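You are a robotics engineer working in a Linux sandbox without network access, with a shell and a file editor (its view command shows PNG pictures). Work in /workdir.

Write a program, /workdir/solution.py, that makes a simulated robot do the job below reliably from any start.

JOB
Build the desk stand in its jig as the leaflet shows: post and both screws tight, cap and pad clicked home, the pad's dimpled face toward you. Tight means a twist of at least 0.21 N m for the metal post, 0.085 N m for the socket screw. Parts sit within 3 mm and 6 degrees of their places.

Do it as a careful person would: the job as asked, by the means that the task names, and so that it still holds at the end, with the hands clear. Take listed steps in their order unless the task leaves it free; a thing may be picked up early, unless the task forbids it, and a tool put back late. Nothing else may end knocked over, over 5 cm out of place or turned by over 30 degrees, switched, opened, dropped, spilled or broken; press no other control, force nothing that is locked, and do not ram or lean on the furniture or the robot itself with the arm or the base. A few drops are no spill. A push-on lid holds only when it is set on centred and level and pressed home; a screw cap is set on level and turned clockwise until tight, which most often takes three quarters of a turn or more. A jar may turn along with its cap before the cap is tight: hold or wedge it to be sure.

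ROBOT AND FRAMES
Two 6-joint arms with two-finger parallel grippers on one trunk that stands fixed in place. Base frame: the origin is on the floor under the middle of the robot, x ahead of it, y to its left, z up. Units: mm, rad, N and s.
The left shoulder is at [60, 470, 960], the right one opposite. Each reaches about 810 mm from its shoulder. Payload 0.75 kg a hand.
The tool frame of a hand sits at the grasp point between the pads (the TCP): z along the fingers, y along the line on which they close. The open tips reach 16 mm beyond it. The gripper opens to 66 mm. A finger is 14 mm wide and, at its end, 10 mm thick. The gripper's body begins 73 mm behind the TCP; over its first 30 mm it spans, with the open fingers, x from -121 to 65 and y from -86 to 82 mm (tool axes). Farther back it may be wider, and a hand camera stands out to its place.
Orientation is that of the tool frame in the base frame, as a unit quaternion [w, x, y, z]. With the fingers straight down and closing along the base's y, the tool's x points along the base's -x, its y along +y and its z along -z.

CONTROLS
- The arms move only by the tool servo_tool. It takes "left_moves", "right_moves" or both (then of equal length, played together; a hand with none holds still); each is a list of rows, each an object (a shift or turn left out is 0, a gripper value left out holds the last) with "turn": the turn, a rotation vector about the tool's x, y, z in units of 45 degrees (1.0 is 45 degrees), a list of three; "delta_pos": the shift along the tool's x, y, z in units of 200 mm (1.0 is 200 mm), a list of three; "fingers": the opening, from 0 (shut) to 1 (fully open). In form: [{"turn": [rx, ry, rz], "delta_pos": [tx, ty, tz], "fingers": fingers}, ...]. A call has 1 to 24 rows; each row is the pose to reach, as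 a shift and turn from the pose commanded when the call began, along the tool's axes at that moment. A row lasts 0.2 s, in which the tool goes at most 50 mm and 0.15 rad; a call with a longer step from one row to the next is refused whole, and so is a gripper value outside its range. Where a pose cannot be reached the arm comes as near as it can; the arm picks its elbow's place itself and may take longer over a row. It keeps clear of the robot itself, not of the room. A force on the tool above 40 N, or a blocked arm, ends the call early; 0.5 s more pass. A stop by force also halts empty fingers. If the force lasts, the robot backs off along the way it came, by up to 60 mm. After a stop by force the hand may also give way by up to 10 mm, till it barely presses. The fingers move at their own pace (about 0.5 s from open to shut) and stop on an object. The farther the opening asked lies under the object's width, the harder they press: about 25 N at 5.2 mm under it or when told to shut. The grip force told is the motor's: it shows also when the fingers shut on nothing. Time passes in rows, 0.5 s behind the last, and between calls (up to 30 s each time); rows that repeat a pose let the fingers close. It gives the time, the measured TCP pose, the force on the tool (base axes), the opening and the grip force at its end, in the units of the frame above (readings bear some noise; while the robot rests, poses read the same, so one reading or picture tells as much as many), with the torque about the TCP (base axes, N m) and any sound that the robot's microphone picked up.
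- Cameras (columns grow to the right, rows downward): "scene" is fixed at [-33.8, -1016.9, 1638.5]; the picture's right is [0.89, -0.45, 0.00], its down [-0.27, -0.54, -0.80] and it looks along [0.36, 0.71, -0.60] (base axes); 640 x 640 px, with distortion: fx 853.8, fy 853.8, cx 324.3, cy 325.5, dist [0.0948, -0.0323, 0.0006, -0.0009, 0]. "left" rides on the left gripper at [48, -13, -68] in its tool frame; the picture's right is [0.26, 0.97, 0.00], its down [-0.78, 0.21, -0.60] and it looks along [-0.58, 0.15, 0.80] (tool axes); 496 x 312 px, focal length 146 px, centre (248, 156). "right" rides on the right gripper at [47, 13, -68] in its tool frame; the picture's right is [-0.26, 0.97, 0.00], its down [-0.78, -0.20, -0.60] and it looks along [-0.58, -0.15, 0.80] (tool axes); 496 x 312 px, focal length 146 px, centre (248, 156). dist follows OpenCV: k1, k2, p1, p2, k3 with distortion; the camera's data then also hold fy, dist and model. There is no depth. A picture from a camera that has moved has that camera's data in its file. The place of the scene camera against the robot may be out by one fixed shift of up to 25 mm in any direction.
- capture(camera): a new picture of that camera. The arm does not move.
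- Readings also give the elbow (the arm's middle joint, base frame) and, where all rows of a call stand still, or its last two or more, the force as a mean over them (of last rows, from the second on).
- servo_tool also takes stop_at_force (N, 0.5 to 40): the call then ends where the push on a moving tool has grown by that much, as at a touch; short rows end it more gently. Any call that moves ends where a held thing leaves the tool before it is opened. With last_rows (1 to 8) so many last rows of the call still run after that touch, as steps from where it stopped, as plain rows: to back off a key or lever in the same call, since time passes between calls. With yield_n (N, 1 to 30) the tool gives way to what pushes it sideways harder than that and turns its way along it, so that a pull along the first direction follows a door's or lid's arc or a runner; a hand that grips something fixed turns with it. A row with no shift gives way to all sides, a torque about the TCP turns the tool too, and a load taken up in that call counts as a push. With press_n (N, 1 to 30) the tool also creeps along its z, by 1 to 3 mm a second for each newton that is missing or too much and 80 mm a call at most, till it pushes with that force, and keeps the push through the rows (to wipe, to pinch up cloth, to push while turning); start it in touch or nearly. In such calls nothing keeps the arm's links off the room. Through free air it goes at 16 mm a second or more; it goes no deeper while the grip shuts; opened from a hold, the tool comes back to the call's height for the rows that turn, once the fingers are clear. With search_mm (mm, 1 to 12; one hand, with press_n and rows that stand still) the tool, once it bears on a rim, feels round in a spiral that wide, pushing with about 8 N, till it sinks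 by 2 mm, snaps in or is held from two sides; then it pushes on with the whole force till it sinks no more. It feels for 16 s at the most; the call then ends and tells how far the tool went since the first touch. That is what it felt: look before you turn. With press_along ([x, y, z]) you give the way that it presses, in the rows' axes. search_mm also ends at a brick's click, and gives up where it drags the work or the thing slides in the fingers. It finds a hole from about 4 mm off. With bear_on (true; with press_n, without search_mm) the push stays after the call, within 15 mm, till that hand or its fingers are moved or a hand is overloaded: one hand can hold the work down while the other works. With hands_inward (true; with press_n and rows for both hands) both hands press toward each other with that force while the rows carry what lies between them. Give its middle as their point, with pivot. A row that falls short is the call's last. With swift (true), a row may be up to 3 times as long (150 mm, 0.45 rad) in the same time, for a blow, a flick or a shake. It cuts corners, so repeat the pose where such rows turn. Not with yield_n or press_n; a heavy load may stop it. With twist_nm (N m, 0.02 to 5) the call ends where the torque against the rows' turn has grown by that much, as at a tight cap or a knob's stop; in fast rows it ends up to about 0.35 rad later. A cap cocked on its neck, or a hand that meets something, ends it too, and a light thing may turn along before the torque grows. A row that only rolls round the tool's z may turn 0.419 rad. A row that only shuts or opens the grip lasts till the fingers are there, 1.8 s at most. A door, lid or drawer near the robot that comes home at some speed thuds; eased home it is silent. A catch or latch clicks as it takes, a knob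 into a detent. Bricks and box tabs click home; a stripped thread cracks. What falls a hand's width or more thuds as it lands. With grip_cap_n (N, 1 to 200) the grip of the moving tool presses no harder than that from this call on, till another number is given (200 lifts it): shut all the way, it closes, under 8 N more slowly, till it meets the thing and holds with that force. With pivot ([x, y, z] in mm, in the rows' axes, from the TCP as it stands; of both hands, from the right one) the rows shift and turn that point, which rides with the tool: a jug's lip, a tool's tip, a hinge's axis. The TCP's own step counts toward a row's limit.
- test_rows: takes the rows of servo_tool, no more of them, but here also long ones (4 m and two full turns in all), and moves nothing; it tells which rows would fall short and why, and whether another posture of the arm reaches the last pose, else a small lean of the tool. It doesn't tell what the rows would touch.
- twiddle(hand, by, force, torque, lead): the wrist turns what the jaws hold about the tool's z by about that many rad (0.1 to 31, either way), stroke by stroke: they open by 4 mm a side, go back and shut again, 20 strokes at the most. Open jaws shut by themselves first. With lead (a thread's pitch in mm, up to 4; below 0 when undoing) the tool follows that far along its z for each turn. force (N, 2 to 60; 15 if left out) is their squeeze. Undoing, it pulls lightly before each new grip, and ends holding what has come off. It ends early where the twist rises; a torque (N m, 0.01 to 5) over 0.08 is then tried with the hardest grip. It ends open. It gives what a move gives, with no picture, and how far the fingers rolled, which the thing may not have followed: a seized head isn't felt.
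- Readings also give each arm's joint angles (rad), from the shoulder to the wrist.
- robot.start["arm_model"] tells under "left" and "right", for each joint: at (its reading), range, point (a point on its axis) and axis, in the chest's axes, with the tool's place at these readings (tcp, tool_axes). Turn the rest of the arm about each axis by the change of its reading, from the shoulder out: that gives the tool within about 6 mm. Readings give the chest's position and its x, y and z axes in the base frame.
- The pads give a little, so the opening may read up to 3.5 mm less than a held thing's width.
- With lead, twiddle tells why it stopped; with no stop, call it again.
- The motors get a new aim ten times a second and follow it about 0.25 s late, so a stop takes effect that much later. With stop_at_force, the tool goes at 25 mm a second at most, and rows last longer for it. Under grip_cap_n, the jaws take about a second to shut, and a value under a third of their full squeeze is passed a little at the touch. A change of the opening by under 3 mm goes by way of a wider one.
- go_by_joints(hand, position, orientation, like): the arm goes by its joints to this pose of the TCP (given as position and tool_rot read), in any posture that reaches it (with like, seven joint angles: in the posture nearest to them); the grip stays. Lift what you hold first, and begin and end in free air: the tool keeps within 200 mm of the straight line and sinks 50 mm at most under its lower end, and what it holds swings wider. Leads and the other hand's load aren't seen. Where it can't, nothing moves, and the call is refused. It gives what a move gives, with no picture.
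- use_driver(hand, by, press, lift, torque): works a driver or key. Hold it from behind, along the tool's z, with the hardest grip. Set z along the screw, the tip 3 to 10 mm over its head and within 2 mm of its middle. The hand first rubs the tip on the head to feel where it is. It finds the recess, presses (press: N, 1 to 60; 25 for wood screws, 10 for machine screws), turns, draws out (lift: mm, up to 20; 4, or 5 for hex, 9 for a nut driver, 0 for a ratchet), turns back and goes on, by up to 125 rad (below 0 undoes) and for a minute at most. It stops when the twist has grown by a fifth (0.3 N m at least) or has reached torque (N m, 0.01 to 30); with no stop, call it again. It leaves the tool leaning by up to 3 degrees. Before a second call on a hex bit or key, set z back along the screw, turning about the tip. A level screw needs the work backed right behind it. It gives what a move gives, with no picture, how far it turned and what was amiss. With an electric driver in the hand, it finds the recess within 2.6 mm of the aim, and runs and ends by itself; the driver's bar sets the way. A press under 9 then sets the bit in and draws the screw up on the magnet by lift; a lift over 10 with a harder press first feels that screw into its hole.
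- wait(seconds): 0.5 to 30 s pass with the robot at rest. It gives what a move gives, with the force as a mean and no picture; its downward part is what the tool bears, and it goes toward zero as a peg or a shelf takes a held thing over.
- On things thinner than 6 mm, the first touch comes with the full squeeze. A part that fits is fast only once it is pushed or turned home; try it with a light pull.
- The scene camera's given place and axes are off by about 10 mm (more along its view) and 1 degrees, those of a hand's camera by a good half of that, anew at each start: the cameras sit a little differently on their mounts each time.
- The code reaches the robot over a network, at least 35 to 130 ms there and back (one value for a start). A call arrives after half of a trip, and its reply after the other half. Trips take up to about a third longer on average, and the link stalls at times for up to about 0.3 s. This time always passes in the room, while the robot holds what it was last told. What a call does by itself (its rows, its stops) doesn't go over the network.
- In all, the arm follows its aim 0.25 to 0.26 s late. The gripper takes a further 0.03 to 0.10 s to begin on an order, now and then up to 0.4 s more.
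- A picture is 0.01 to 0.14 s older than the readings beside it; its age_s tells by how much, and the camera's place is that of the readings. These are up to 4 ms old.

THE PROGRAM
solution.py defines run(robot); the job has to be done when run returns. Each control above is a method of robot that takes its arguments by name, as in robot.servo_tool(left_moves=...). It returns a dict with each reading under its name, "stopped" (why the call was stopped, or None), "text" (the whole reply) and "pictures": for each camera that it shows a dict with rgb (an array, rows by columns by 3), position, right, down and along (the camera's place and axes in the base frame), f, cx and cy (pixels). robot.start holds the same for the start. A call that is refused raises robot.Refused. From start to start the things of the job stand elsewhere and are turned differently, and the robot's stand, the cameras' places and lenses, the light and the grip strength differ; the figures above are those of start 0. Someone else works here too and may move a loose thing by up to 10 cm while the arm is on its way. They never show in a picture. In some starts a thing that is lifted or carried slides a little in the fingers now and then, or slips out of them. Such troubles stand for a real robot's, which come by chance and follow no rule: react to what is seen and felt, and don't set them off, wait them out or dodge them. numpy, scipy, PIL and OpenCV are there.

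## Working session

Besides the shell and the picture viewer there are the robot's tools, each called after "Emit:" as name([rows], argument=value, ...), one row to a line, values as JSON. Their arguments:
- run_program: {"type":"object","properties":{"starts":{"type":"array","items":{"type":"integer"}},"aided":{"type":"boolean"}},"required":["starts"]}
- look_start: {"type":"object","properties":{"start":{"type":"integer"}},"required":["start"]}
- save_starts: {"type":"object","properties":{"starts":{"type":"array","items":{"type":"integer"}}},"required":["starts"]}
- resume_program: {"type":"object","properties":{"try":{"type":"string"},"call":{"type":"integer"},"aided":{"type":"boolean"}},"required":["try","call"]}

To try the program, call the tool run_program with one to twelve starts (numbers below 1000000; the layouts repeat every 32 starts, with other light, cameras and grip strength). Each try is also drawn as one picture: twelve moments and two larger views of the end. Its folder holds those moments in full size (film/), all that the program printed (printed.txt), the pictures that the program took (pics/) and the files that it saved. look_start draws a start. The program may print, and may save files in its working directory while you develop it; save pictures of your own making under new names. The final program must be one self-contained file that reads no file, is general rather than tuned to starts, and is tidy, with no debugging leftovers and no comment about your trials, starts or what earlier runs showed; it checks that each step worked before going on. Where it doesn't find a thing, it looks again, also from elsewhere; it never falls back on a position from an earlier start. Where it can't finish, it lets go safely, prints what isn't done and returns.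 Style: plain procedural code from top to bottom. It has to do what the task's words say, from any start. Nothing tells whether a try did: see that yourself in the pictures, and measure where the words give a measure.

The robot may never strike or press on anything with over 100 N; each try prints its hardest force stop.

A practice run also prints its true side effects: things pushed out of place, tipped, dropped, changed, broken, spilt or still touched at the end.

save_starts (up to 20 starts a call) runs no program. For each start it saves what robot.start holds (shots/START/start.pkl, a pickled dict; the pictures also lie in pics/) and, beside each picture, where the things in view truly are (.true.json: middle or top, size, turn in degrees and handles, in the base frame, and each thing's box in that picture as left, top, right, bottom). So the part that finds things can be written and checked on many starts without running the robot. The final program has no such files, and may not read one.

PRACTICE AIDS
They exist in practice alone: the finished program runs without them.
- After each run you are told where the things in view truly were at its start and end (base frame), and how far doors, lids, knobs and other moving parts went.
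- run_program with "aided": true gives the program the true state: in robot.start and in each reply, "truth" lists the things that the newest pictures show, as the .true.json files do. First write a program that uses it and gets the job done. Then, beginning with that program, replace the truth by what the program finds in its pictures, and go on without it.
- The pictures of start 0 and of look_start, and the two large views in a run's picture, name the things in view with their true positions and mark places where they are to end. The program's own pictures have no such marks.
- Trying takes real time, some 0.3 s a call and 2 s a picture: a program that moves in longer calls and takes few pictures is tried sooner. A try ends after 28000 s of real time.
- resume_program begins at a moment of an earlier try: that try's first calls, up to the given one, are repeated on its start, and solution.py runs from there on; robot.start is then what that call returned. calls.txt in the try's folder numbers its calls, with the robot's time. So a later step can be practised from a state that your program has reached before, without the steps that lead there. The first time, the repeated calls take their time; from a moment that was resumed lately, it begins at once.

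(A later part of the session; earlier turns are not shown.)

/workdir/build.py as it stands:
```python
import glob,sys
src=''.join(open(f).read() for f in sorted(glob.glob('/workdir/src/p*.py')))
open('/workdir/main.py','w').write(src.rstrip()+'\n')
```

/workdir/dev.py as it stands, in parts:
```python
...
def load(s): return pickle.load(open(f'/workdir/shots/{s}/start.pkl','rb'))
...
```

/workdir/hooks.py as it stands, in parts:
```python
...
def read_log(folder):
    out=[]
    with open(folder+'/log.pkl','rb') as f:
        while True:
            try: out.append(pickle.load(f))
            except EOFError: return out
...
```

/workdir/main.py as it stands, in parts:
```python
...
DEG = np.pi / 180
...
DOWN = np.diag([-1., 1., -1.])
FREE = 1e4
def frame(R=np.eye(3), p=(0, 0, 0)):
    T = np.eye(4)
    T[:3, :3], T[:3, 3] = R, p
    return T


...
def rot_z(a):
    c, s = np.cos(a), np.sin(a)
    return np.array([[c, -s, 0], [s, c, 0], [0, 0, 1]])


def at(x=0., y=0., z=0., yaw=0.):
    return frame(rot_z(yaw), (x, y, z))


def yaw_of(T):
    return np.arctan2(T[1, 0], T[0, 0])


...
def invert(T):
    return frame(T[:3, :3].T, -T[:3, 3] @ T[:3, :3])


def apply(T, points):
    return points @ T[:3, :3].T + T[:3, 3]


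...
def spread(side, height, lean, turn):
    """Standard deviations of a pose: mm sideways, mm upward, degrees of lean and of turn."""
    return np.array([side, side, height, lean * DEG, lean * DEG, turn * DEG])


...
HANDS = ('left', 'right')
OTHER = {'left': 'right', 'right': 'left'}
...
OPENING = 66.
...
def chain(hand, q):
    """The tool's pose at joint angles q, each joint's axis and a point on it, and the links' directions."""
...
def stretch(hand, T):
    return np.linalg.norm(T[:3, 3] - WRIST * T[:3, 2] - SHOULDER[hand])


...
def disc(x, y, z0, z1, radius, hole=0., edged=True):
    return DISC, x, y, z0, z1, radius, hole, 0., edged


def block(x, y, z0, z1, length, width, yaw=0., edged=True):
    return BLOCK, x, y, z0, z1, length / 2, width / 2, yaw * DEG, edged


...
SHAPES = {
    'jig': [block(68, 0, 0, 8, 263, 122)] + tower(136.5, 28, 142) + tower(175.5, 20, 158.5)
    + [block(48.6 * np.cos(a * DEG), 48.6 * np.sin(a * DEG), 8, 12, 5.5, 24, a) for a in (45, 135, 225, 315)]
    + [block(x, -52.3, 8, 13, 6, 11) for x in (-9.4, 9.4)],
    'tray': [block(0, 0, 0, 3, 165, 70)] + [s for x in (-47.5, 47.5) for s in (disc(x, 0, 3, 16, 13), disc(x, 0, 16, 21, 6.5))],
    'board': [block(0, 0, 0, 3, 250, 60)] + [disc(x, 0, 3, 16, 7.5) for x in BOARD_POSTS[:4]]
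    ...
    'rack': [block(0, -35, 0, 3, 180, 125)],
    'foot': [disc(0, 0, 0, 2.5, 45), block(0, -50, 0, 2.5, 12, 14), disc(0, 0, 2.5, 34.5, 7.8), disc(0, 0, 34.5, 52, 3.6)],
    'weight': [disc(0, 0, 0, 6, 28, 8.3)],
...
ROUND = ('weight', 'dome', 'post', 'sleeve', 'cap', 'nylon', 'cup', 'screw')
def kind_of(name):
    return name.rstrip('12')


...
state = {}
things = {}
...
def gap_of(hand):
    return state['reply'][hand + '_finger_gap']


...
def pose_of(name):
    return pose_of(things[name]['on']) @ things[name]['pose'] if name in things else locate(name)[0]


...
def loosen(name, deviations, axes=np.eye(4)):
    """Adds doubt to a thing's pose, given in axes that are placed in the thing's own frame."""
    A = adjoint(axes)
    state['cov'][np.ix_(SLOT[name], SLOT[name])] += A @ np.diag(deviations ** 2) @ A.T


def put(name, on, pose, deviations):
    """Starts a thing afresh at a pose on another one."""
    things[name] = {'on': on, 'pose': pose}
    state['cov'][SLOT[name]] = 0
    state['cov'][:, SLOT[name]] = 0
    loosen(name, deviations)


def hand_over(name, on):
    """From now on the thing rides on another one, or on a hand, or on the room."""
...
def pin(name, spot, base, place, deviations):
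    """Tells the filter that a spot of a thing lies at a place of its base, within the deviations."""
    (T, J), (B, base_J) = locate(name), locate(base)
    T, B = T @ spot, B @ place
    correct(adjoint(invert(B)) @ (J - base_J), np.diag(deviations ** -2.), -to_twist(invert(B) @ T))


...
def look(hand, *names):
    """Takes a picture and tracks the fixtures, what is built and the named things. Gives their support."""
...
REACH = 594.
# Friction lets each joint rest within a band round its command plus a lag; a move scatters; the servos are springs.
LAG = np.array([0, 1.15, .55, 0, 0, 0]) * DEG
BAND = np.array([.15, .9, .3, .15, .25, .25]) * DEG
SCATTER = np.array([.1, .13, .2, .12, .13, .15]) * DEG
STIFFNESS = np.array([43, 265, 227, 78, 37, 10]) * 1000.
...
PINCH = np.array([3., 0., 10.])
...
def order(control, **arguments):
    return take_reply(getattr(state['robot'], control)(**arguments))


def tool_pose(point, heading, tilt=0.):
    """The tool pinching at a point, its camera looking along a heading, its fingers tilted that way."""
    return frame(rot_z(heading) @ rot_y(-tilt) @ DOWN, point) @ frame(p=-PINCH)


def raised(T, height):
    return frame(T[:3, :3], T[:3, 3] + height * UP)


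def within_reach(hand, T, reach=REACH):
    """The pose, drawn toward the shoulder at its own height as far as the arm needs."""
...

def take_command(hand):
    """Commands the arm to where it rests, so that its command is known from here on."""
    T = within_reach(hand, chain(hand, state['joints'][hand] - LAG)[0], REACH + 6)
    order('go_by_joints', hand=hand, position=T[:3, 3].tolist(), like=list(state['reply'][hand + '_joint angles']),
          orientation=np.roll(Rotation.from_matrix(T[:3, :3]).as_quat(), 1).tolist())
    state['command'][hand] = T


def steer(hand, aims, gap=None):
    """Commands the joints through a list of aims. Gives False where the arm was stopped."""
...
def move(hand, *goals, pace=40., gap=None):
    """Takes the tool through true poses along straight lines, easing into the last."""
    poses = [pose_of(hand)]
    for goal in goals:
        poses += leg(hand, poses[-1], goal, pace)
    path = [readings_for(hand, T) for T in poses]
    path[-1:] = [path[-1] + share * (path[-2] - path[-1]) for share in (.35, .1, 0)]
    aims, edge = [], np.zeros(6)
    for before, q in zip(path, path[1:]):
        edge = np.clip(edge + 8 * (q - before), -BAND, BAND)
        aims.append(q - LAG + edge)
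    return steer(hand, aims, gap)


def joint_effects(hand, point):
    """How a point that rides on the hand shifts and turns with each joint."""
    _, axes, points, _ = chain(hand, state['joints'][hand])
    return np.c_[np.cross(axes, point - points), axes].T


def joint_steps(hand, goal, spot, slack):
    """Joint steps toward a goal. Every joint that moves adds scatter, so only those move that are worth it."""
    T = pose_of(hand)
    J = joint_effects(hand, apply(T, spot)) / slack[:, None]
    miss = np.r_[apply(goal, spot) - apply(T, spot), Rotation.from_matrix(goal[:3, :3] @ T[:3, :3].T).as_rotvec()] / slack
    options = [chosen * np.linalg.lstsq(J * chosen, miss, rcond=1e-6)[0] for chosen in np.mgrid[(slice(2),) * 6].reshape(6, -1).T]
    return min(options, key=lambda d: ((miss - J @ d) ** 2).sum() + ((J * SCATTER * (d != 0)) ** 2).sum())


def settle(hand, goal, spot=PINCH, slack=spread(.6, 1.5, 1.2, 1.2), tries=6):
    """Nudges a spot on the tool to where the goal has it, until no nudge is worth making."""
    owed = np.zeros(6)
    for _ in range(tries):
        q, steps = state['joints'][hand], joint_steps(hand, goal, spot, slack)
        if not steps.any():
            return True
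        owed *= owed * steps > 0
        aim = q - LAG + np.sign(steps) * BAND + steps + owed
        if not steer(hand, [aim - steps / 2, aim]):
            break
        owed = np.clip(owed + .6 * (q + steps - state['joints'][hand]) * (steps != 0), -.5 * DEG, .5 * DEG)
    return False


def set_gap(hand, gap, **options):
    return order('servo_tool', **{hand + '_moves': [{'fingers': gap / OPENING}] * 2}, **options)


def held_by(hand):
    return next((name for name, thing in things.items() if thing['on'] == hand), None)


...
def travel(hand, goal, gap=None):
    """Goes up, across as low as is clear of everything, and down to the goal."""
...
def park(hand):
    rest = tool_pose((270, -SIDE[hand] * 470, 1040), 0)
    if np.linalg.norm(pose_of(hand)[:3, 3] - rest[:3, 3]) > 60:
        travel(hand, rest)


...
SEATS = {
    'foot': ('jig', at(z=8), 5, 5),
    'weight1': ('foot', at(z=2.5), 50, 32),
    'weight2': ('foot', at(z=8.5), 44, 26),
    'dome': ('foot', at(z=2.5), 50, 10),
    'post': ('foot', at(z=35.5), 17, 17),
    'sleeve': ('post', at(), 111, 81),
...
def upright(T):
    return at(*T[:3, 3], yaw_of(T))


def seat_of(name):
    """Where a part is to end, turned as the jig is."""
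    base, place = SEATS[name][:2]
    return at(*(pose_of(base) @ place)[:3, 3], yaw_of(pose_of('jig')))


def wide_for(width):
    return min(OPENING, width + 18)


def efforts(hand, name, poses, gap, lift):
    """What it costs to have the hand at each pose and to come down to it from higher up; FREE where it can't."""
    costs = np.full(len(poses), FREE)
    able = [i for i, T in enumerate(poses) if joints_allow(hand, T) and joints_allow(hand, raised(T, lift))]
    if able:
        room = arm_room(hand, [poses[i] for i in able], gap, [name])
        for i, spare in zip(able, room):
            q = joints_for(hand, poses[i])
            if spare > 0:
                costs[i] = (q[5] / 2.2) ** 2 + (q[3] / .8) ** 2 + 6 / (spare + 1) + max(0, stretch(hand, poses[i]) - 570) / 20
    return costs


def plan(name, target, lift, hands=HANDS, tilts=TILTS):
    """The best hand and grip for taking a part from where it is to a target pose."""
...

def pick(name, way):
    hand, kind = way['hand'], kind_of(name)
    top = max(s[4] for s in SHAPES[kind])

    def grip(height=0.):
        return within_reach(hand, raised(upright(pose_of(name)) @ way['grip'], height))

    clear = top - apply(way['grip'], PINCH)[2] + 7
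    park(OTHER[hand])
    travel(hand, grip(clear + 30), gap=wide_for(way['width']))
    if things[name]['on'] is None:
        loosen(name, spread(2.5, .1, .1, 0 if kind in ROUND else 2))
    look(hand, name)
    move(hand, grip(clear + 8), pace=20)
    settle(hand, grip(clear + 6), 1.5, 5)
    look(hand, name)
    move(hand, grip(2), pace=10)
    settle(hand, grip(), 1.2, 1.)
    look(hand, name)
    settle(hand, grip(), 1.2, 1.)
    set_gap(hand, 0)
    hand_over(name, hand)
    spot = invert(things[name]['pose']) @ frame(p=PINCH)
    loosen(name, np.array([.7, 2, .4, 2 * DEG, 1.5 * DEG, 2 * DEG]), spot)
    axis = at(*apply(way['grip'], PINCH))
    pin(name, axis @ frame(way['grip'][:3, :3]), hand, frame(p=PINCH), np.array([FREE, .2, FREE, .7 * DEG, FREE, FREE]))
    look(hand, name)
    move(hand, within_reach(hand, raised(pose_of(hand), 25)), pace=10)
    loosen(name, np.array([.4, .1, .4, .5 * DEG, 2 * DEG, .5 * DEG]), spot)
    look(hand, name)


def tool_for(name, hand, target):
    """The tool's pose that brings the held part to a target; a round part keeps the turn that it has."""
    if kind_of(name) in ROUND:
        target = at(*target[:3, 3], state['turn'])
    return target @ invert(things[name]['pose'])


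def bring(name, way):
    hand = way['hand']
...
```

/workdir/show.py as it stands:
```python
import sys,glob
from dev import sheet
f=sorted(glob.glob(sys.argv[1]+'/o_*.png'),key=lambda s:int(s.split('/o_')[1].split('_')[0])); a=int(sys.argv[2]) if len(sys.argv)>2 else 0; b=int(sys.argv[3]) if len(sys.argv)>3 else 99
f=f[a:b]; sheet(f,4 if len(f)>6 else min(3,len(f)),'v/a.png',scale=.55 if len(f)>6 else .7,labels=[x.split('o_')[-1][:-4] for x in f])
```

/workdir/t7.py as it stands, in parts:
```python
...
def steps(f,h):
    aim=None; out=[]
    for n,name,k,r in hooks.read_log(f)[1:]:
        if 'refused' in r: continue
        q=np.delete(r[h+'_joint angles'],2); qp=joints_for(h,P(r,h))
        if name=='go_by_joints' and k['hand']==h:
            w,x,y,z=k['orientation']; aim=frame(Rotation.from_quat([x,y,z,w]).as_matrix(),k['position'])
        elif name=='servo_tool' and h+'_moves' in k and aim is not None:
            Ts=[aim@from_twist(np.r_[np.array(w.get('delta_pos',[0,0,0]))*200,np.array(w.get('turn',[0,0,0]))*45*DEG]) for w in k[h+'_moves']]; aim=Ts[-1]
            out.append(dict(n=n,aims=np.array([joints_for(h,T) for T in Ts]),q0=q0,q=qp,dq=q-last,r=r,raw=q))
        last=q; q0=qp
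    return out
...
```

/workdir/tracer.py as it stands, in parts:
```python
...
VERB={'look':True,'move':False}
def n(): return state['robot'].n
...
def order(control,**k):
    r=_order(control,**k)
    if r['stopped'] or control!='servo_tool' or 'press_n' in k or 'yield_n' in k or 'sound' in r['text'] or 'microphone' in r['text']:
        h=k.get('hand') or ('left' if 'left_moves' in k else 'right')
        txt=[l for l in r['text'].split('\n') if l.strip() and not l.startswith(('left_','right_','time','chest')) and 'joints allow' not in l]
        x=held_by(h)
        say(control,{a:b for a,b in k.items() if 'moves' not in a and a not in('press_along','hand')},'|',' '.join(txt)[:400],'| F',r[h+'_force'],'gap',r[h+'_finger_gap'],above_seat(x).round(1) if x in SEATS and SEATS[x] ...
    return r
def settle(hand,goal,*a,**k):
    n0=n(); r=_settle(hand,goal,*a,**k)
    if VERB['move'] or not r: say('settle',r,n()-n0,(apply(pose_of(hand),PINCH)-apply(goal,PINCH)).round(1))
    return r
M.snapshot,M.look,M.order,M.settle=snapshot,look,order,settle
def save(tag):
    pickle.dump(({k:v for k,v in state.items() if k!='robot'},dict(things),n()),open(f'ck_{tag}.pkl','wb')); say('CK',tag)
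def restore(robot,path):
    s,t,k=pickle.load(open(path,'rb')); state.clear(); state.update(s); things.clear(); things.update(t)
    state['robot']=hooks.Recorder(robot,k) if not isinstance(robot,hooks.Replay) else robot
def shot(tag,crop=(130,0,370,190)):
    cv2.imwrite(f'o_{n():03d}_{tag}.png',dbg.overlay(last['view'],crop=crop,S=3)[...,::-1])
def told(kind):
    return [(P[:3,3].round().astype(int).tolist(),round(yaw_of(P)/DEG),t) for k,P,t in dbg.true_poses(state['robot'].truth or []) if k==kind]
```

```bash
cd /workdir; export OPENBLAS_NUM_THREADS=1; python - <<'E'
p='src/p4_motion.py'; s=open(p).read()
s=s.replace('''def set_gap(''','''def bear(hand, force, stir=0.):
    """Pushes straight down with about this force, stirring the fingertips round by some mm. Gives how far they sank."""
    q, tip = state['joints'][hand], apply(pose_of(hand), PINCH)
    J = joint_effects(hand, tip)
    rest = q - LAG + np.array([0, BAND[1], 0, 0, 0, 0])
    steps = -force * J[2] / STIFFNESS
    aims = [rest + steps * share for share in np.linspace(0, 1, int(3 + force / 5))[1:]]
    if stir:
        sideways = np.linalg.pinv(J[:2] * [0, 0, 0, 1, 1, 0])
        aims += [aims[-1] + sideways @ [np.cos(a), np.sin(a)] * stir * min(1, (16.5 - a) / 5) for a in np.arange(0, 17, 1.1)]
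    steer(hand, aims)
    return tip[2] - apply(pose_of(hand), PINCH)[2]


def relax(hand):
    steer(hand, [state['joints'][hand] - LAG])


def set_gap(''')
open(p,'w').write(s)
p='src/p6_handling.py'; s=open(p).read()
s=s[:s.index("def pick(")]+'''def pick(name, way):
    hand, kind = way['hand'], kind_of(name)
    top = max(s[4] for s in SHAPES[kind])

    def grip(height=0.):
        return within_reach(hand, raised(upright(pose_of(name)) @ way['grip'], height))

    clear = top - apply(way['grip'], PINCH)[2] + 7
    park(OTHER[hand])
    travel(hand, grip(clear + 30), gap=wide_for(way['width']))
    if things[name]['on'] is None:
        loosen(name, spread(2.5, .1, .1, 0 if kind in ROUND else 2))
    look(hand, name)
    move(hand, grip(clear + 6), pace=20)
    look(hand, name)
    move(hand, grip(clear + 2), grip(1.5), pace=12)
    look(hand, name)
    settle(hand, grip(), slack=spread(.8, .5, 1, 1.5))
    set_gap(hand, 0)
    hand_over(name, hand)
    spot = invert(things[name]['pose']) @ frame(p=PINCH)
    loosen(name, np.array([.7, 2, .4, 2 * DEG, 1.5 * DEG, 2 * DEG]), spot)
    axis = at(*apply(way['grip'], PINCH))
    pin(name, axis @ frame(way['grip'][:3, :3]), hand, frame(p=PINCH), np.array([FREE, .2, FREE, .7 * DEG, FREE, FREE]))
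    move(hand, within_reach(hand, raised(pose_of(hand), 25)), pace=10)
    may_have_slid(name)
    look(hand, name)


def may_have_slid(name):
    loosen(name, np.array([.5, .1, .5, .5 * DEG, 3 * DEG, .5 * DEG]), invert(things[name]['pose']) @ frame(p=PINCH))


def over_seat(name, height):
    """The tool's pose that has the held part at a height over its seat; a round part keeps the turn that it has."""
    target = raised(seat_of(name), height)
    if kind_of(name) in ROUND:
        target = at(*target[:3, 3], state['turn'])
    return target @ invert(things[name]['pose'])


def above_seat(name):
    return (pose_of(name) - seat_of(name))[:3, 3]


def bring(name, way):
    hand, (_, _, free, close) = way['hand'], SEATS[name]
    state['turn'] = yaw_of(seat_of(name)) + way['turn']
    travel(hand, within_reach(hand, over_seat(name, free + 25)))
    may_have_slid(name)
    look(hand, name)
    move(hand, over_seat(name, free + 9), pace=10)
    look(hand, name)
    if free > close:
        move(hand, over_seat(name, free + 4), over_seat(name, close + 7), pace=8)
        look(hand, name)


def line_up(name, hand):
    """Holds the part just over its seat, where the shoulder alone will swing it in."""
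    close, spot = SEATS[name][3], things[name]['pose'][:3, 3]
    for _ in range(4):
        swing = joint_effects(hand, apply(pose_of(hand), spot))[:3, 1]
        goal = at(*(3.5 * swing / swing[2])) @ over_seat(name, close)
        slack = spread(.4, 1.2, 1., 6 if kind_of(name) in ROUND else 1)
        if _ and not joint_steps(hand, goal, spot, 1.2 * slack).any():
            break
        settle(hand, goal, spot, slack)
        look(hand, name)


def insert(name, way):
    hand, close = way['hand'], SEATS[name][3]
    line_up(name, hand)
    bear(hand, 4)
    stirs = [2, 3, 4]
    while above_seat(name)[2] > 2:
        height = above_seat(name)[2]
        if height < close - 3:
            settle(hand, over_seat(name, max(height - 10, -1)), things[name]['pose'][:3, 3], spread(.8, .5, 1.5, 6), 1)
        else:
            bear(hand, 3)
        if height - above_seat(name)[2] < 1.2:
            if not stirs:
                break
            bear(hand, 3, stirs.pop(0))
    relax(hand)
    may_have_slid(name)
    look(hand, name)


def let_go(name, way):
    hand = way['hand']
    base, place = SEATS[name][:2]
    set_gap(hand, min(OPENING, way['width'] + 14))
    turn = yaw_of(invert(pose_of(base)) @ pose_of(name)) if kind_of(name) in ROUND else 0
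    put(name, base, place @ at(yaw=turn), spread(.5, 1.5, .5, 0 if kind_of(name) in ROUND else 2))
    move(hand, within_reach(hand, raised(pose_of(hand), 35)), pace=12)
    look(hand, name)
    state['built'].append(name)


'''
open(p,'w').write(s)
p='tracer.py'; s=open(p).read()
s=s.replace("or control!='servo_tool'","or control=='twiddle'")
s=s.replace('''    if VERB['move'] or not r: say('settle',r,n()-n0,(apply(pose_of(hand),PINCH)-apply(goal,PINCH)).round(1))
    return r
''','''    sp=a[0] if a else PINCH
    if VERB['move']: say('settle',r,n()-n0,(apply(pose_of(hand),sp)-apply(goal,sp)).round(1))
    return r
_bear=M.bear
def bear(hand,*a,**k):
    r=_bear(hand,*a,**k); x=held_by(hand)
    say('bear',a,k or '','sank %.1f'%r,'Fz',state['reply'][hand+'_force'][2],above_seat(x).round(1) if x in SEATS and SEATS[x][0] in things else pose_of(hand)[:3,3].round(1)); return r
M.bear=bear
''')
s=s.replace("state.update(s);","state['command']=dict.fromkeys(HANDS); state.update(s);")
open(p,'w').write(s)
E
python build.py
cat > solution.py <<'E'
import sys,os; os.environ['OPENBLAS_NUM_THREADS']='1'; sys.path.insert(0,'/workdir')
import main as M, hooks, pickle
import tracer as tr
from main import *
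say=tr.say
def run(robot):
    tr.restore(robot,'/workdir/runs/011_start0/ck_foot.pkl'); tr.VERB['move']=True
    for name in ('weight1','weight2','dome','post'):
        way=plan(name,seat_of(name),SEATS[name][2]+10); h=way['hand']
        say(name,h,'cost %.1f'%way['cost'],'tilt',round(np.arccos(-way['grip'][2,2])/DEG))
        pick(name,way); tr.shot(name); say('gap',gap_of(h),state['reply'][h+'_gripper_force'],pose_of(name)[:3,3].round(1),tr.told(kind_of(name)))
        bring(name,way); state['way']=way; tr.save(name+'_hover')
        insert(name,way); tr.shot(name); say(tr.told(kind_of(name)))
        let_go(name,way); tr.shot(name); say('end',pose_of(name)[:3,3].round(1),tr.told(kind_of(name))); tr.save(name)
E
```

```text
(no output)
```

Emit:
resume_program(try="011_start0", call=45, aided=true)

```text
start 0: the program ran to its end; ended at 344 s after 237 calls; force stops 0; side effects: none; picture: runs/015_start0/film.png
truly, at the start (base frame, mm): foot plate middle [363.0, 71.0, 776.0], turned 0.0 degrees; steel weight middle [525.0, 226.0, 769.0], turned -91.0 degrees; steel weight middle [522.0, 131.0, 769.0], turned -91.0 degrees; base dome middle [404.0, 213.0, 766.0], turned 24.0 degrees; grip sleeve middle [627.0, 192.0, 790.0], turned 33.0 degrees; arm collar middle [376.0, -308.0, 765.0], turned -114.0 degrees; swivel arm middle [553.0, -270.0, 766.0], turned 162.0 degrees; pad holder middle [461.0, -293.0, 766.0], turned 103.0 degrees; nylon washer middle [558.0, 54.0, 767.0], turned -90.0 degrees; brass cup washer middle [558.0, -32.0, 769.0], turned -90.0 degrees; nylon washer middle [558.0, 11.0, 767.0], turned -90.0 degrees; brass cup washer middle [558.0, -75.0, 769.0], turned -90.0 degrees; metal post middle [445.0,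 314.0, 805.0], turned 137.0 degrees; post cap middle [432.0, -410.0, 757.0], turned -170.0 degrees; sample charging pad middle [585.0, -443.0, 820.0], turned -91.0 degrees; socket screw middle [596.0, 127.0, 759.0], turned -139.0 degrees
truly, at the end (base frame, mm): foot plate middle [409.0, -45.0, 784.0], turned -91.0 degrees; base dome middle [416.0, -46.0, 778.0], turned -142.0 degrees; grip sleeve middle [627.0, 192.0, 790.0], turned 33.0 degrees; arm collar middle [376.0, -308.0, 765.0], turned -114.0 degrees; swivel arm middle [553.0, -270.0, 766.0], turned 162.0 degrees; pad holder middle [461.0, -293.0, 766.0], turned 103.0 degrees; nylon washer middle [558.0, 54.0, 767.0], turned -90.0 degrees; brass cup washer middle [558.0, -32.0, 769.0], turned -90.0 degrees; nylon washer middle [558.0, 11.0, 767.0], turned -90.0 degrees; brass cup washer middle [558.0, -75.0, 769.0], turned -90.0 degrees; metal post middle [415.0, -46.0, 855.0], turned 108.0 degrees; post cap middle [432.0, -410.0, 757.0], turned -170.0 degrees; sample charging pad middle [585.0, -443.0, 820.0], turned -91.0 degrees; socket screw middle [596.0, 127.0, 759.0], turned -139.0 degrees; socket screw middle [497.0, 27.0, 759.0], turned -169.0 degrees; fastener board middle [558.0, -51.0, 761.0], turned -90.0 degrees
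f [-2.5 -0.1 55.4]
[185] look l dome:0.56 inhand [-5.1  0.1 39.9] ax [13.9 -0.8] off [-0.6  0.4 15.2]
[185] CK dome_hover
[191] settle False 6 [ 0.3 -0.2 -2. ]
[192] look l dome:0.58 inhand [-5.1  0.1 39.8] ax [13.9 -0.9] off [-0.2 -0.8 12.2]
[198] settle False 6 [ 0.2  0.3 -1. ]
[199] look l dome:0.57 inhand [-5.1  0.1 39.8] ax [14. -1.] off [-0.5 -0.8 12.4]
[205] settle False 6 [ 0.5  0.2 -1. ]
[206] look l dome:0.56 inhand [-5.   0.1 39.8] ax [14.  -1.1] off [-0.  -0.6 12.6]
[212] settle False 6 [ 0.2  0.1 -1.4]
[213] look l dome:0.57 inhand [-5.   0.2 39.7] ax [14.  -1.2] off [-0.6 -0.6 11.8]
[214] bear (4,)  sank 3.4 Fz 3.1 [0.5 0.7 8.3]
[215] bear (3,)  sank 2.7 Fz 2.4 [0.9 0.8 5.6]
[216] settle False 1 [ 1.9 -0.7  2.8]
[218] look l foot:0.30 dome:0.55 inhand [-6.4  0.2 39.3] ax [16.6 -1.3] off [-0.2 -0.2  1.9]
[218] [([415, -45, 762], -142, 0)]
[221] look l dome:0.54
[221] end [415.1 -45.7 760.8] [([415, -45, 762], -142, 0)]
[221] CK dome
[221] post left cost 1.5 tilt 18
[224] look l post:0.47
[226] look l post:0.41
[228] look l post:0.39
[234] settle False 6 [ 0.9 -0.7 -0.1]
[237] look l post:0.38 inhand [24.7  1.1 77.5] ax [-15.9  -0.9]
[237] gap 31.0 24.9 [447.7 313.3 776.6] [([446, 314, 777], 137, 0)]
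[239] look l weight2:0.06 post:0.41 inhand [25.7  1.3 77.4] ax [-16.7  -1. ] off [-3.6 -1.2 36.5]
[241] look l post:0.43 inhand [25.7  1.3 77.4] ax [-16.7  -1. ] off [-1.8 -0.4 21. ]
[241] CK post_hover
[247] settle False 6 [-0.9  1.6 -2.5]
[248] look l post:0.41 inhand [25.6  1.3 77.4] ax [-16.7  -1. ] off [-0.7  0.4 18.1]
[254] settle False 6 [-0.2  0.4 -2.5]
[255] look l post:0.41 inhand [25.6  1.3 77.4] ax [-16.7  -1. ] off [ 0.2 -0.6 18.2]
[261] settle False 6 [ 0.1 -0.4 -0.9]
[262] look l post:0.39 inhand [25.6  1.3 77.4] ax [-16.7  -1. ] off [ 0.6 -1.5 19.5]
[268] settle False 6 [-1.7  0.9 -5.2]
[269] look l post:0.43 inhand [25.6  1.2 77.5] ax [-16.7  -1. ] off [-1.2 -0.  15.4]
[270] bear (4,)  sank 9.5 Fz 0.3 [-1.5  3.3  6. ]
[271] settle False 1 [ 1.6 -0.5  6.1]
[272] bear (3, 2)  sank 0.3 Fz 10.0 [ 1.5 -0.1  4.8]
[273] settle False 1 [ 1.8 -0.8  6. ]
[274] bear (3, 3)  sank 0.7 Fz 5.7 [ 1.7 -0.7  4.3]
[275] settle False 1 [ 1.6 -0.9  5.3]
[276] bear (3, 4)  sank 0.5 Fz 9.2 [ 1.9 -0.8  3.8]
[277] settle False 1 [ 2.  -0.8  4.7]
[279] look l post:0.41 inhand [25.7  1.  77. ] ax [-16.9  -0.8] off [ 0.9 -0.8  4.1]
[279] [([415, -46, 800], 108, 0)]
[282] look l post:0.48
[282] end [415.9 -46.1 797.2] [([415, -46, 800], 108, 0)]
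[282] CK post
```

```bash
cd /workdir; cut -c1-200 runs/015_start0/printed.txt | head -75; python show.py runs/015_start0
```

```text
[45] weight1 left cost 6.5 tilt 12
[50] look l weight1:0.42
[52] look l weight1:0.37
[54] look l weight1:0.39
[60] settle False 6 [ 0.4 -1.5  0.7]
[63] look l weight1:0.43 inhand [ 4.5  0.  16.8] ax [-11.1  -0.2]
[63] gap 55.0 24.7 [524.7 226.3 787.4] [([523, 226, 788], -91, 1), ([522, 131, 766], -91, 0)]
[65] look l weight1:0.49 inhand [ 4.4  0.  16.8] ax [-11.2  -0.1] off [-6.9 -1.1 70.6]
[67] look l weight1:0.47 inhand [ 4.4  0.  16.8] ax [-11.3  -0.2] off [-0.6  2.3 56.1]
[69] look l weight1:0.46 inhand [ 4.4  0.  16.8] ax [-11.5  -0.3] off [-2.3  3.6 33.3]
[69] CK weight1_hover
[75] settle False 6 [-0.6 -0.4  1. ]
[76] look l weight1:0.50 inhand [ 4.4  0.  16.9] ax [-11.5  -0.3] off [-0.1 -1.9 37.1]
[82] settle False 6 [ 0.5 -0.5  1. ]
[83] look l weight1:0.48 inhand [ 4.3  0.  17. ] ax [-11.5  -0.3] off [ 0.8 -1.8 37. ]
[89] settle False 6 [-0.7 -0.4 -0.1]
[90] look l weight1:0.49 inhand [ 4.3  0.1 17. ] ax [-11.5  -0.4] off [-0.3 -1.5 35.9]
[96] settle False 6 [-1.1 -0.4 -0.5]
[97] look l weight1:0.49 inhand [ 4.3  0.1 17. ] ax [-11.5  -0.4] off [-0.5 -1.6 35.9]
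[98] bear (4,)  sank 5.3 Fz 3.8 [-0.6  1.4 30.6]
[99] bear (3,)  sank 1.7 Fz 3.2 [-0.5  1.6 28.9]
[100] settle False 1 [ 0.9 -0.2  4.8]
[101] settle False 1 [ 1.2 -0.4  3.3]
[102] settle False 1 [ 0.4  0.7 -1.6]
[103] settle False 1 [ 1.2 -0.4  5. ]
[104] settle False 1 [ 1.5 -0.4  4. ]
[105] bear (3, 2)  sank 2.1 Fz 8.5 [ 1.7 -0.2  0.9]
[107] look l weight1:0.78 inhand [ 4.2  0.1 16.8] ax [-10.4  -0.3] off [ 0.9 -1.2  1.8]
[107] [([415, -46, 761], -118, 3), ([522, 131, 766], -91, 0)]
[110] look l weight1:0.64
[110] end [414.9 -45.9 761.6] [([415, -45, 762], -118, 0), ([522, 131, 766], -91, 0)]
[110] CK weight1
[110] weight2 left cost 3.0 tilt 18
[112] look l weight2:0.44
[114] look l weight2:0.42
[116] look l weight2:0.45
[122] settle False 6 [-0.6  0.9  0.9]
[125] look l weight2:0.41 inhand [ 3.8 -0.1 16.7] ax [-18.    0.4]
[125] gap 54.5 25.3 [520.7 132.7 785.3] [([415, -45, 762], -118, 0), ([520, 133, 786], -91, 1)]
[127] look l weight2:0.44 inhand [ 3.8 -0.  17. ] ax [-17.1  -0. ] off [-2.6 -4.8 68.6]
[129] look l weight2:0.45 inhand [ 3.8  0.1 17.1] ax [-17.   -0.6] off [-1.4 -0.6 50.3]
[131] look l weight2:0.48 inhand [ 3.8  0.1 17.2] ax [-17.1  -0.6] off [-1.6  1.  29.9]
[131] CK weight2_hover
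[137] settle False 6 [-0.7 -1.  -1.5]
[138] look l weight2:0.47 inhand [ 3.8  0.  17.2] ax [-17.2  -0.6] off [-0.5 -1.8 28.5]
[143] settle True 5 [-0.2 -0.  -1.5]
[144] look l weight2:0.45 inhand [ 3.8  0.  17.3] ax [-17.2  -0.6] off [ 0.1 -1.3 28.1]
[150] settle False 6 [-0.3  0.1 -1.1]
[151] look l weight2:0.46 inhand [ 3.8  0.1 17.3] ax [-17.2  -0.7] off [-0.2 -0.6 28.7]
[157] settle False 6 [-1.   0.7 -3.6]
[158] look l weight2:0.48 inhand [ 3.9  0.1 17.3] ax [-17.2  -0.7] off [-0.8 -0.3 26.5]
[159] bear (4,)  sank 3.5 Fz 4.5 [-0.7  1.7 23. ]
[160] bear (3,)  sank 0.9 Fz 3.3 [-0.8  1.2 22.1]
[161] bear (3, 2)  sank 5.5 Fz 1.0 [-0.3  2.3 16.5]
[162] settle False 1 [ 0.4  1.1 -2.9]
[163] settle False 1 [ 1.1 -0.6  2.3]
[165] look l weight2:0.59 inhand [ 3.9  0.1 17.3] ax [-17.5  -0.6] off [ 0.3 -0.3  1.9]
[165] [([415, -46, 762], -117, 0), ([416, -46, 768], -118, 1)]
[168] look l weight2:0.62
[168] end [415.2 -45.7 767.5] [([415, -46, 762], -117, 0), ([415, -46, 768], -118, 0)]
[168] CK weight2
[168] dome left cost 3.4 tilt 12
[170] look l dome:0.55
[172] look l dome:0.51
[174] look l dome:0.49
[175] settle True 1 [-0.2  0.2 -0.6]
[178] look l dome:0.51 inhand [-5.  -0.  40.1] ax [12.8 -0. ]
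[178] gap 37.0 25.3 [406.  212.4 775.3] [([404, 212, 775], 25, 0)]
[181] look l dome:0.54 inhand [-5.2  0.1 40. ] ax [14.  -0.5] off [-1.1 -2.1 71.8]
[183] look l dome:0.53 inhand [-5.1  0.1 39.9] ax [13.9 -0.7] off [-2.5 -0.1 55.4]
[185] look l dome:0.56 inhand [-5.1  0.1 39.9] ax [13.9 -0.8] off [-0.6  0.4 15.2]
[185] CK dome_hover
[191] settle False 6 [ 0.3 -0.2 -2. ]
[192] look l dome:0.58 inhand [-5.1  0.1 39.8] ax [13.9 -0.9] off [-0.2 -0.8 12.2]
[198] settle False 6 [ 0.2  0.3 -1. ]
```

```bash
cd /workdir; export OPENBLAS_NUM_THREADS=1; cat > t8.py <<'E'
from t7 import *
S=steps('runs/015_start0','left')
for s in S:
    if 70<=s['n']<=96 or 242<=s['n']<=270:
        u=(s['aims'][-1]-s['q0']+LAG)/DEG
        print(s['n'],'cmd',u,'got',s['dq']/DEG,'lag',(s['q']-s['aims'][-1])/DEG)
E
python t8.py
```

```text
Traceback (most recent call last):
  File "/workdir/t8.py", line 2, in <module>
    S=steps('runs/015_start0','left')
  File "/workdir/t7.py", line 9, in steps
    q=np.delete(r[h+'_joint angles'],2); qp=joints_for(h,P(r,h))
                ~^^^^^^^^^^^^^^^^^^^
KeyError: 'left_joint angles'
```

```bash
cd /workdir; export OPENBLAS_NUM_THREADS=1; sed -i "s/if 'refused' in r: continue/if 'refused' in r or name=='capture': continue/" t7.py; python t8.py
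```

```text
70 cmd [ 0.05 -0.09  0.16 -0.05 -1.71  0.11] got [ 0.    0.    0.    0.   -1.38 -0.11] lag [-0.02  1.18  0.54  0.05  0.23 -0.15]
71 cmd [-0.    0.   -0.    0.    0.    1.38] got [ 0.    0.    0.69  0.   -0.52  1.2 ] lag [-0.05  1.06  1.34  0.16 -0.7  -0.15]
72 cmd [ 0.   -1.37 -0.    0.    0.   -1.29] got [ 0.    0.    0.    0.23 -0.23 -1.09] lag [ 0.01  2.53  0.51  0.17 -0.11  0.17]
73 cmd [-0.   -1.58 -0.    0.    0.   -1.63] got [ 0.   -0.52  0.69  0.11 -0.57 -1.6 ] lag [ 0.01  2.25  1.31  0.01 -0.57  0.03]
74 cmd [ 0.   -1.43 -0.   -0.    0.    1.58] got [ 0.    0.   -0.17  0.    0.4   1.38] lag [-0.05  2.69  0.08  0.13  0.6  -0.31]
75 cmd [-0.   -1.66 -0.    0.    0.    2.39] got [ 0.   -0.29 -0.11  0.06  0.    1.95] lag [-0.    2.43  0.66  0.14 -0.17 -0.48]
77 cmd [ 0.08  1.11 -0.19 -0.69  0.2  -1.  ] got [ 0.    0.57  0.   -0.69  0.   -0.8 ] lag [-0.02  0.62  0.67 -0.17 -0.16  0.36]
78 cmd [ 0.   -1.51 -0.    0.85  0.   -1.71] got [ 0.    0.   -0.63  0.69  0.52 -1.6 ] lag [-0.01  2.65  0.03 -0.1   0.41  0.06]
79 cmd [ 0.   -1.5  -0.   -0.33  0.    0.57] got [ 0.   -0.11  0.11  0.   -0.23  0.29] lag [-0.02  2.64  0.38  0.32 -0.08 -0.33]
80 cmd [ 0.    0.   -0.   -0.    0.49  1.79] got [ 0.   -0.06 -0.11  0.    0.29  1.32] lag [-0.02  1.03  0.7   0.02 -0.22 -0.47]
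81 cmd [ 0.    0.   -0.   -0.    0.    3.02] got [0.   0.06 0.   0.   0.23 2.86] lag [ 0.01  1.25  0.3  -0.02  0.36 -0.11]
82 cmd [ 0.    0.   -0.   -0.35 -0.61 -3.36] got [ 0.    0.   -0.29 -0.06  0.   -3.38] lag [-0.    1.24  0.12  0.2   0.58  0.  ]
84 cmd [ 0.05 -0.11  0.12 -0.07  0.49  1.37] got [ 0.    0.   -0.17 -0.23  0.46  1.32] lag [-0.04  1.19  0.42 -0.17 -0.13 -0.1 ]
85 cmd [ 0.   0.  -0.   0.3  0.   0. ] got [ 0.    0.    0.    0.   -0.17  0.  ] lag [-0.01  1.21  0.43 -0.18  0.02 -0.04]
86 cmd [ 0.    0.   -0.   -0.    0.   -2.06] got [ 0.    0.   -0.34  0.    0.52 -1.72] lag [-0.01  1.06  0.59 -0.    0.28  0.36]
87 cmd [ 0.    1.13  0.    0.31 -0.63  0.54] got [ 0.    0.11  0.34  0.23 -0.69  0.29] lag [ 0.03  0.2   0.67 -0.13 -0.04 -0.11]
88 cmd [ 0.    0.   -0.   -0.3  -0.   -2.92] got [ 0.    0.11 -0.11 -0.4   0.29 -2.46] lag [-0.    1.11  0.66 -0.15  0.15  0.31]
89 cmd [ 0.   -0.    0.    0.77 -0.    3.43] got [ 0.    0.    0.11  0.46 -0.11  3.38] lag [ 0.01  1.18  0.48 -0.2  -0.02 -0.02]
91 cmd [ 0.03  0.07 -0.24 -0.57  0.26 -1.03] got [ 0.   -0.11  0.17 -0.69 -0.11 -0.69] lag [-0.05  1.05  1.06 -0.06 -0.3   0.4 ]
92 cmd [ 0.    0.   -0.    0.73 -0.5   0.  ] got [ 0.    0.    0.52  0.63 -0.4   0.  ] lag [ 0.01  1.26  0.82 -0.29  0.19 -0.11]
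93 cmd [ 0.   -1.29 -0.   -0.   -0.    1.54] got [-0.11 -0.17  0.57  0.06 -0.46  1.26] lag [-0.11  2.11  1.28  0.16 -0.67 -0.27]
94 cmd [ 0.   -1.36  0.   -0.   -0.   -1.21] got [ 0.   -0.23  0.34  0.   -0.4  -1.38] lag [-0.    2.31  0.97  0.04 -0.4  -0.15]
95 cmd [ 0.   -1.45  0.    0.28 -0.    0.  ] got [0.   0.   0.   0.   0.06 0.  ] lag [-0.01  2.55  0.59 -0.28  0.01 -0.01]
96 cmd [ 0.   -1.64 -0.    0.38 -0.    0.84] got [ 0.   -0.29  0.    0.4  -0.06  0.29] lag [ 0.01  2.49  0.56  0.07 -0.06 -0.44]
242 cmd [ 0.01  0.03 -0.14 -0.66 -0.44  2.08] got [ 0.    0.   -0.29 -0.4  -0.17  1.49] lag [-0.05  1.17  0.31  0.25  0.32 -0.49]
243 cmd [ 0.    1.08 -0.   -0.    0.    0.6 ] got [-0.11  0.4   0.    0.   -0.11  0.4 ] lag [-0.02  0.36  0.66  0.06 -0.19 -0.23]
244 cmd [ 0.   0.  -0.  -0.   0.  -0.6] got [ 0.11  0.    0.    0.    0.   -0.23] lag [ 0.02  1.19  0.5  -0.08  0.07  0.37]
245 cmd [ 0.    0.   -0.   -0.    0.    0.73] got [ 0.    0.    0.    0.   -0.23  0.4 ] lag [ 0.    1.16  0.54  0.01 -0.17 -0.37]
246 cmd [ 0.   -1.08 -0.   -0.    0.51 -0.48] got [ 0.    0.    0.17  0.    0.11 -0.4 ] lag [-0.01  2.24  0.68  0.05 -0.38  0.1 ]
247 cmd [ 0.   -1.25 -0.   -0.    0.    0.  ] got [ 0.   -0.11  0.    0.    0.29  0.  ] lag [ 0.01  2.2   0.87 -0.06  0.03  0.02]
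249 cmd [ 0.04 -1.05 -0.13 -0.03 -0.3  -1.08] got [ 0.   -0.17  1.03 -0.11 -1.09 -0.86] lag [-0.05  1.99  1.61 -0.   -0.72  0.22]
250 cmd [ 0.   -1.33 -0.   -0.    0.    2.26] got [ 0.   -0.11  0.4   0.11 -0.4   1.89] lag [ 0.01  2.43  0.88  0.12 -0.35 -0.42]
251 cmd [ 0.   -1.64 -0.   -0.    0.   -2.63] got [ 0.    0.   -0.11  0.11  0.23 -2.41] lag [-0.04  2.72  0.5   0.06  0.15  0.2 ]
252 cmd [ 0.   -1.86 -0.   -0.    0.    1.41] got [ 0.   -0.11  0.   -0.11  0.    1.32] lag [-0.    2.95  0.45 -0.07  0.08 -0.1 ]
253 cmd [ 0.   -1.77 -0.   -0.    0.    0.61] got [ 0.   -0.29  0.    0.    0.    0.46] lag [ 0.04  2.73  0.46 -0.08  0.02 -0.04]
254 cmd [ 0.    0.   -0.   -0.    0.   -0.78] got [ 0.    0.    0.17  0.   -0.23 -0.46] lag [ 0.02  1.14  0.76 -0.04 -0.14  0.28]
256 cmd [ 0.05 -1.15  0.06 -0.05  0.04 -0.62] got [ 0.    0.    0.11 -0.11  0.   -0.34] lag [-0.07  2.17  0.77  0.04 -0.29  0.33]
257 cmd [ 0.   -1.15 -0.   -0.    0.    1.86] got [ 0.   -0.11  0.8   0.   -0.92  1.6 ] lag [ 0.    2.44  0.84  0.05 -0.45 -0.28]
258 cmd [ 0.   -1.72 -0.   -0.    0.56 -1.43] got [ 0.    0.   -0.11  0.11  0.63 -1.2 ] lag [ 0.    2.68  0.88  0.01 -0.22  0.14]
259 cmd [ 0.   -1.91 -0.   -0.   -0.55  0.75] got [ 0.   -0.57  0.4   0.11 -0.69  0.34] lag [ 0.03  2.55  0.74  0.05  0.04 -0.28]
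260 cmd [ 0.    0.   -0.   -0.    0.   -1.97] got [ 0.    0.    0.    0.    0.06 -1.95] lag [ 0.01  1.07  0.65 -0.   -0.    0.11]
261 cmd [ 0.    0.   -0.   -0.    0.    1.01] got [ 0.    0.    0.11  0.   -0.17  1.03] lag [-0.02  1.03  0.88  0.04 -0.42 -0.12]
263 cmd [ 0.04  0.12 -0.24 -0.1   0.6  -1.18] got [ 0.    0.    0.    0.    0.   -1.03] lag [-0.05  1.08  0.74  0.13 -0.54  0.23]
264 cmd [ 0.    0.   -0.   -0.    0.55  0.56] got [0.   0.   0.29 0.06 0.   0.34] lag [-0.02  1.2   0.71  0.12 -0.46 -0.35]
265 cmd [ 0.   -1.18 -0.   -0.    0.   -1.16] got [ 0.    0.    0.    0.    0.11 -1.03] lag [-0.01  2.32  0.57  0.04  0.06  0.12]
266 cmd [ 0.   -1.39 -0.   -0.    0.    0.55] got [ 0.   -0.11  0.    0.11  0.    0.4 ] lag [ 0.03  2.5   0.54 -0.07  0.04 -0.09]
267 cmd [ 0.   -1.55 -0.   -0.    0.   -0.64] got [ 0.   -0.11  0.11  0.   -0.23 -0.46] lag [-0.04  2.48  0.84  0.15 -0.48  0.08]
268 cmd [ 0.    0.   -0.   -0.    0.   -0.69] got [-0.11 -0.11  0.8   0.11 -0.57 -0.63] lag [ 0.05  1.08  1.33  0.06 -0.44  0.19]
270 cmd [ 0.04  1.56  0.06 -0.1   0.63  0.05] got [ 0.    0.92 -0.23 -0.23  0.29  0.23] lag [-0.12  0.63  0.12 -0.06 -0.21  0.12]
```

```bash
cd /workdir; export OPENBLAS_NUM_THREADS=1; cat > t8.py <<'E'
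from t7 import *
for f,h in (('runs/015_start0','left'),('runs/014_start0','left'),('runs/014_start0','right'),('runs/013_start0','left')):
  S=steps(f,h); D=[]
  for s in S:
    u=(s['aims'][-1]-s['q0']+LAG)/DEG
    if abs(u[2])<.02 and abs(u).max()<4 and len(s['aims'])<3: D.append((stretch(h,chain(h,s['aims'][-1])[0]),*s['dq']/DEG,*u))
  D=np.array(D)
  for a,b in ((0,500),(500,560),(560,580),(580,590),(590,595),(595,601)):
    d=D[(D[:,0]>a)&(D[:,0]<=b)]
    if len(d): 
        w=d[abs(d[:,11])<.02]
        print(f,h,a,b,len(d),'elbow mean %.2f sd %.2f'%(d[:,3].mean(),d[:,3].std()),'wrist sd %.2f'%w[:,5].std(), 'corr roll %.2f'%np.corrcoef(abs(d[:,3]),abs(d[:,12]))[0,1])
S=steps('runs/015_start0','left')
print(hooks.read_log('runs/015_start0')[1][3]['text'])
E
python t8.py 2>&1 | grep -v Warn
```

```text
runs/015_start0 left 0 500 11 elbow mean -0.04 sd 0.06 wrist sd 0.17 corr roll 0.24
runs/015_start0 left 500 560 5 elbow mean -0.08 sd 0.05 wrist sd 0.03 corr roll -0.69
runs/015_start0 left 560 580 38 elbow mean 0.05 sd 0.16 wrist sd 0.18 corr roll 0.17
runs/015_start0 left 580 590 50 elbow mean 0.12 sd 0.30 wrist sd 0.31 corr roll 0.15
runs/014_start0 left 500 560 59 elbow mean -0.00 sd 0.13 wrist sd 0.16 corr roll -0.18
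runs/014_start0 right 0 500 68 elbow mean -0.01 sd 0.04 wrist sd 0.11 corr roll 0.09
Traceback (most recent call last):
  File "/workdir/t8.py", line 9, in <module>
    d=D[(D[:,0]>a)&(D[:,0]<=b)]
         ~^^^^^
IndexError: too many indices for array: array is 1-dimensional, but 2 were indexed
```

```bash
cd /workdir; export OPENBLAS_NUM_THREADS=1; python - <<'E'
p='src/p4_motion.py'; s=open(p).read()
s=s.replace('''# Friction lets each joint rest within a band round its command plus a lag; a move scatters; the servos are springs.
LAG = np.array([0, 1.15, .55, 0, 0, 0]) * DEG
BAND = np.array([.15, .9, .3, .15, .25, .25]) * DEG
''','')
s=s.replace('''def take_command(hand):''','''def friction(q):
    """A joint rests at its command plus a lag, give or take a band. Gives both; the shoulder's grow with its load."""
    links = chain('left', q)[3]
    shoulder = .58 * np.hypot(*(links[0] + links[1])[:2])
    return np.array([0, .25 + shoulder, .55, 0, 0, 0]) * DEG, np.array([.15, shoulder, .3, .15, .25, .28]) * DEG


def at_ease(hand):
    """The command that leaves every joint where it is, in the middle of its band."""
    return state['joints'][hand] - friction(state['joints'][hand])[0]


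def take_command(hand):''')
s=s.replace("chain(hand, state['joints'][hand] - LAG)[0]","chain(hand, at_ease(hand))[0]")
s=s.replace('''        edge = np.clip(edge + 8 * (q - before), -BAND, BAND)
        aims.append(q - LAG + edge)''','''        lag, band = friction(q)
        edge = np.clip(edge + 8 * (q - before), -band, band)
        aims.append(q - lag + edge)''')
s=s.replace('''    options = [chosen * np.linalg.lstsq(J * chosen, miss, rcond=1e-6)[0] for chosen in np.mgrid[(slice(2),) * 6].reshape(6, -1).T]
    return min(options, key=lambda d: ((miss - J @ d) ** 2).sum() + ((J * SCATTER * (d != 0)) ** 2).sum())
''','''    J, miss = np.vstack([J, np.eye(6) / (3 * DEG)]), np.r_[miss, np.zeros(6)]
    options = [chosen * np.linalg.lstsq(J * chosen, miss, rcond=1e-6)[0] for chosen in np.mgrid[(slice(2),) * 6].reshape(6, -1).T]
    return min(options, key=lambda d: ((miss - J @ d) ** 2).sum() + (((J * SCATTER) ** 2).sum(0) + .4) @ (d != 0))
''')
s=s.replace("aim = q - LAG + np.sign(steps) * BAND + steps + owed","aim = at_ease(hand) + np.sign(steps) * friction(q)[1] + steps + owed")
s=s.replace("rest = q - LAG + np.array([0, BAND[1], 0, 0, 0, 0])","rest = at_ease(hand) + friction(q)[1] * [0, 1, 0, 0, 0, 0]")
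s=s.replace("steer(hand, [state['joints'][hand] - LAG])","steer(hand, [at_ease(hand)])")
open(p,'w').write(s)
p='src/p1_geometry.py'; s=open(p).read()
s=s.replace("'foot': [disc(0, 0, 0, 2.5, 45), block(0, -50, 0, 2.5, 12, 14), disc(0, 0, 2.5, 34.5, 7.8)","'foot': [disc(0, 0, 0, 3.5, 45), block(0, -50, 0, 3.5, 12, 14), disc(0, 0, 3.5, 34.5, 7.8)")
open(p,'w').write(s)
p='src/p6_handling.py'; s=open(p).read()
s=s.replace("at(z=2.5), 50, 32)","at(z=4), 48, 31)").replace("at(z=8.5), 44, 26)","at(z=10), 42, 25)").replace("at(z=2.5), 50, 10)","at(z=4), 48, 9)").replace("at(z=35.5), 17, 17)","at(z=42), 10, 10)")
s=s.replace("max(0, stretch(hand, poses[i]) - 570) / 20","(max(0, stretch(hand, poses[i]) - 545) / 25) ** 2")
s=s.replace("slack = spread(.4, 1.2, 1., 6 if kind_of(name) in ROUND else 1)","slack = spread(.45, 1.8, 1.2, 4 if kind_of(name) in ROUND else 1.2)").replace("3.5 * swing","4 * swing")
s=s.rstrip()+'''


def tighten(name, hand, heading, height, width, pitch, torque):
    def grip(lift=0.):
        return raised(frame(rot_z(heading) @ DOWN, pose_of(name)[:3, 3]), height + 10 + lift)

    clear = max(s[4] for s in SHAPES[kind_of(name)]) - height + 7
    park(OTHER[hand])
    travel(hand, grip(clear + 20), gap=width + 14)
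    look(hand, name)
    move(hand, grip(clear + 3), pace=10)
    look(hand, name)
    move(hand, grip(clear), grip(1), pace=10)
    for _ in range(2):
        look(hand, name)
        settle(hand, grip(), np.array([0, 0, 10.]), spread(.5, .8, 1., 5))
    relax(hand)
    for _ in range(3):
        reply = order('twiddle', hand=hand, by=20, force=15, torque=torque, lead=pitch)
        state['command'][hand] = None
        look(hand, name)
        if reply['stopped']:
            break
    move(hand, grip(clear + 20), pace=12)
    look(hand, name)


'''
open(p,'w').write(s)
p='tracer.py'; s=open(p).read()
s=s.replace("[:400]","[:600]")
open(p,'w').write(s)
E
python build.py
cat > solution.py <<'E'
import sys,os; os.environ['OPENBLAS_NUM_THREADS']='1'; sys.path.insert(0,'/workdir')
import main as M, hooks, pickle
import tracer as tr
from main import *
say=tr.say
def run(robot):
    tr.restore(robot,'/workdir/runs/015_start0/ck_post.pkl'); tr.VERB['move']=True
    for n in ('weight1','weight2'): things.pop(n); state['built'].remove(n)
    put('post','foot',at(z=42),spread(.6,1.5,.5,0))
    say(stretch('right',tool_pose((415,-45,885),0)))
    tighten('post','right',50*DEG,72,32,1.25,.3); tr.shot('tight'); say(pose_of('post')[:3,3],tr.told('post'),tr.told('dome'),tr.told('foot')); tr.save('tight')
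E
```

```text
(no output)
```

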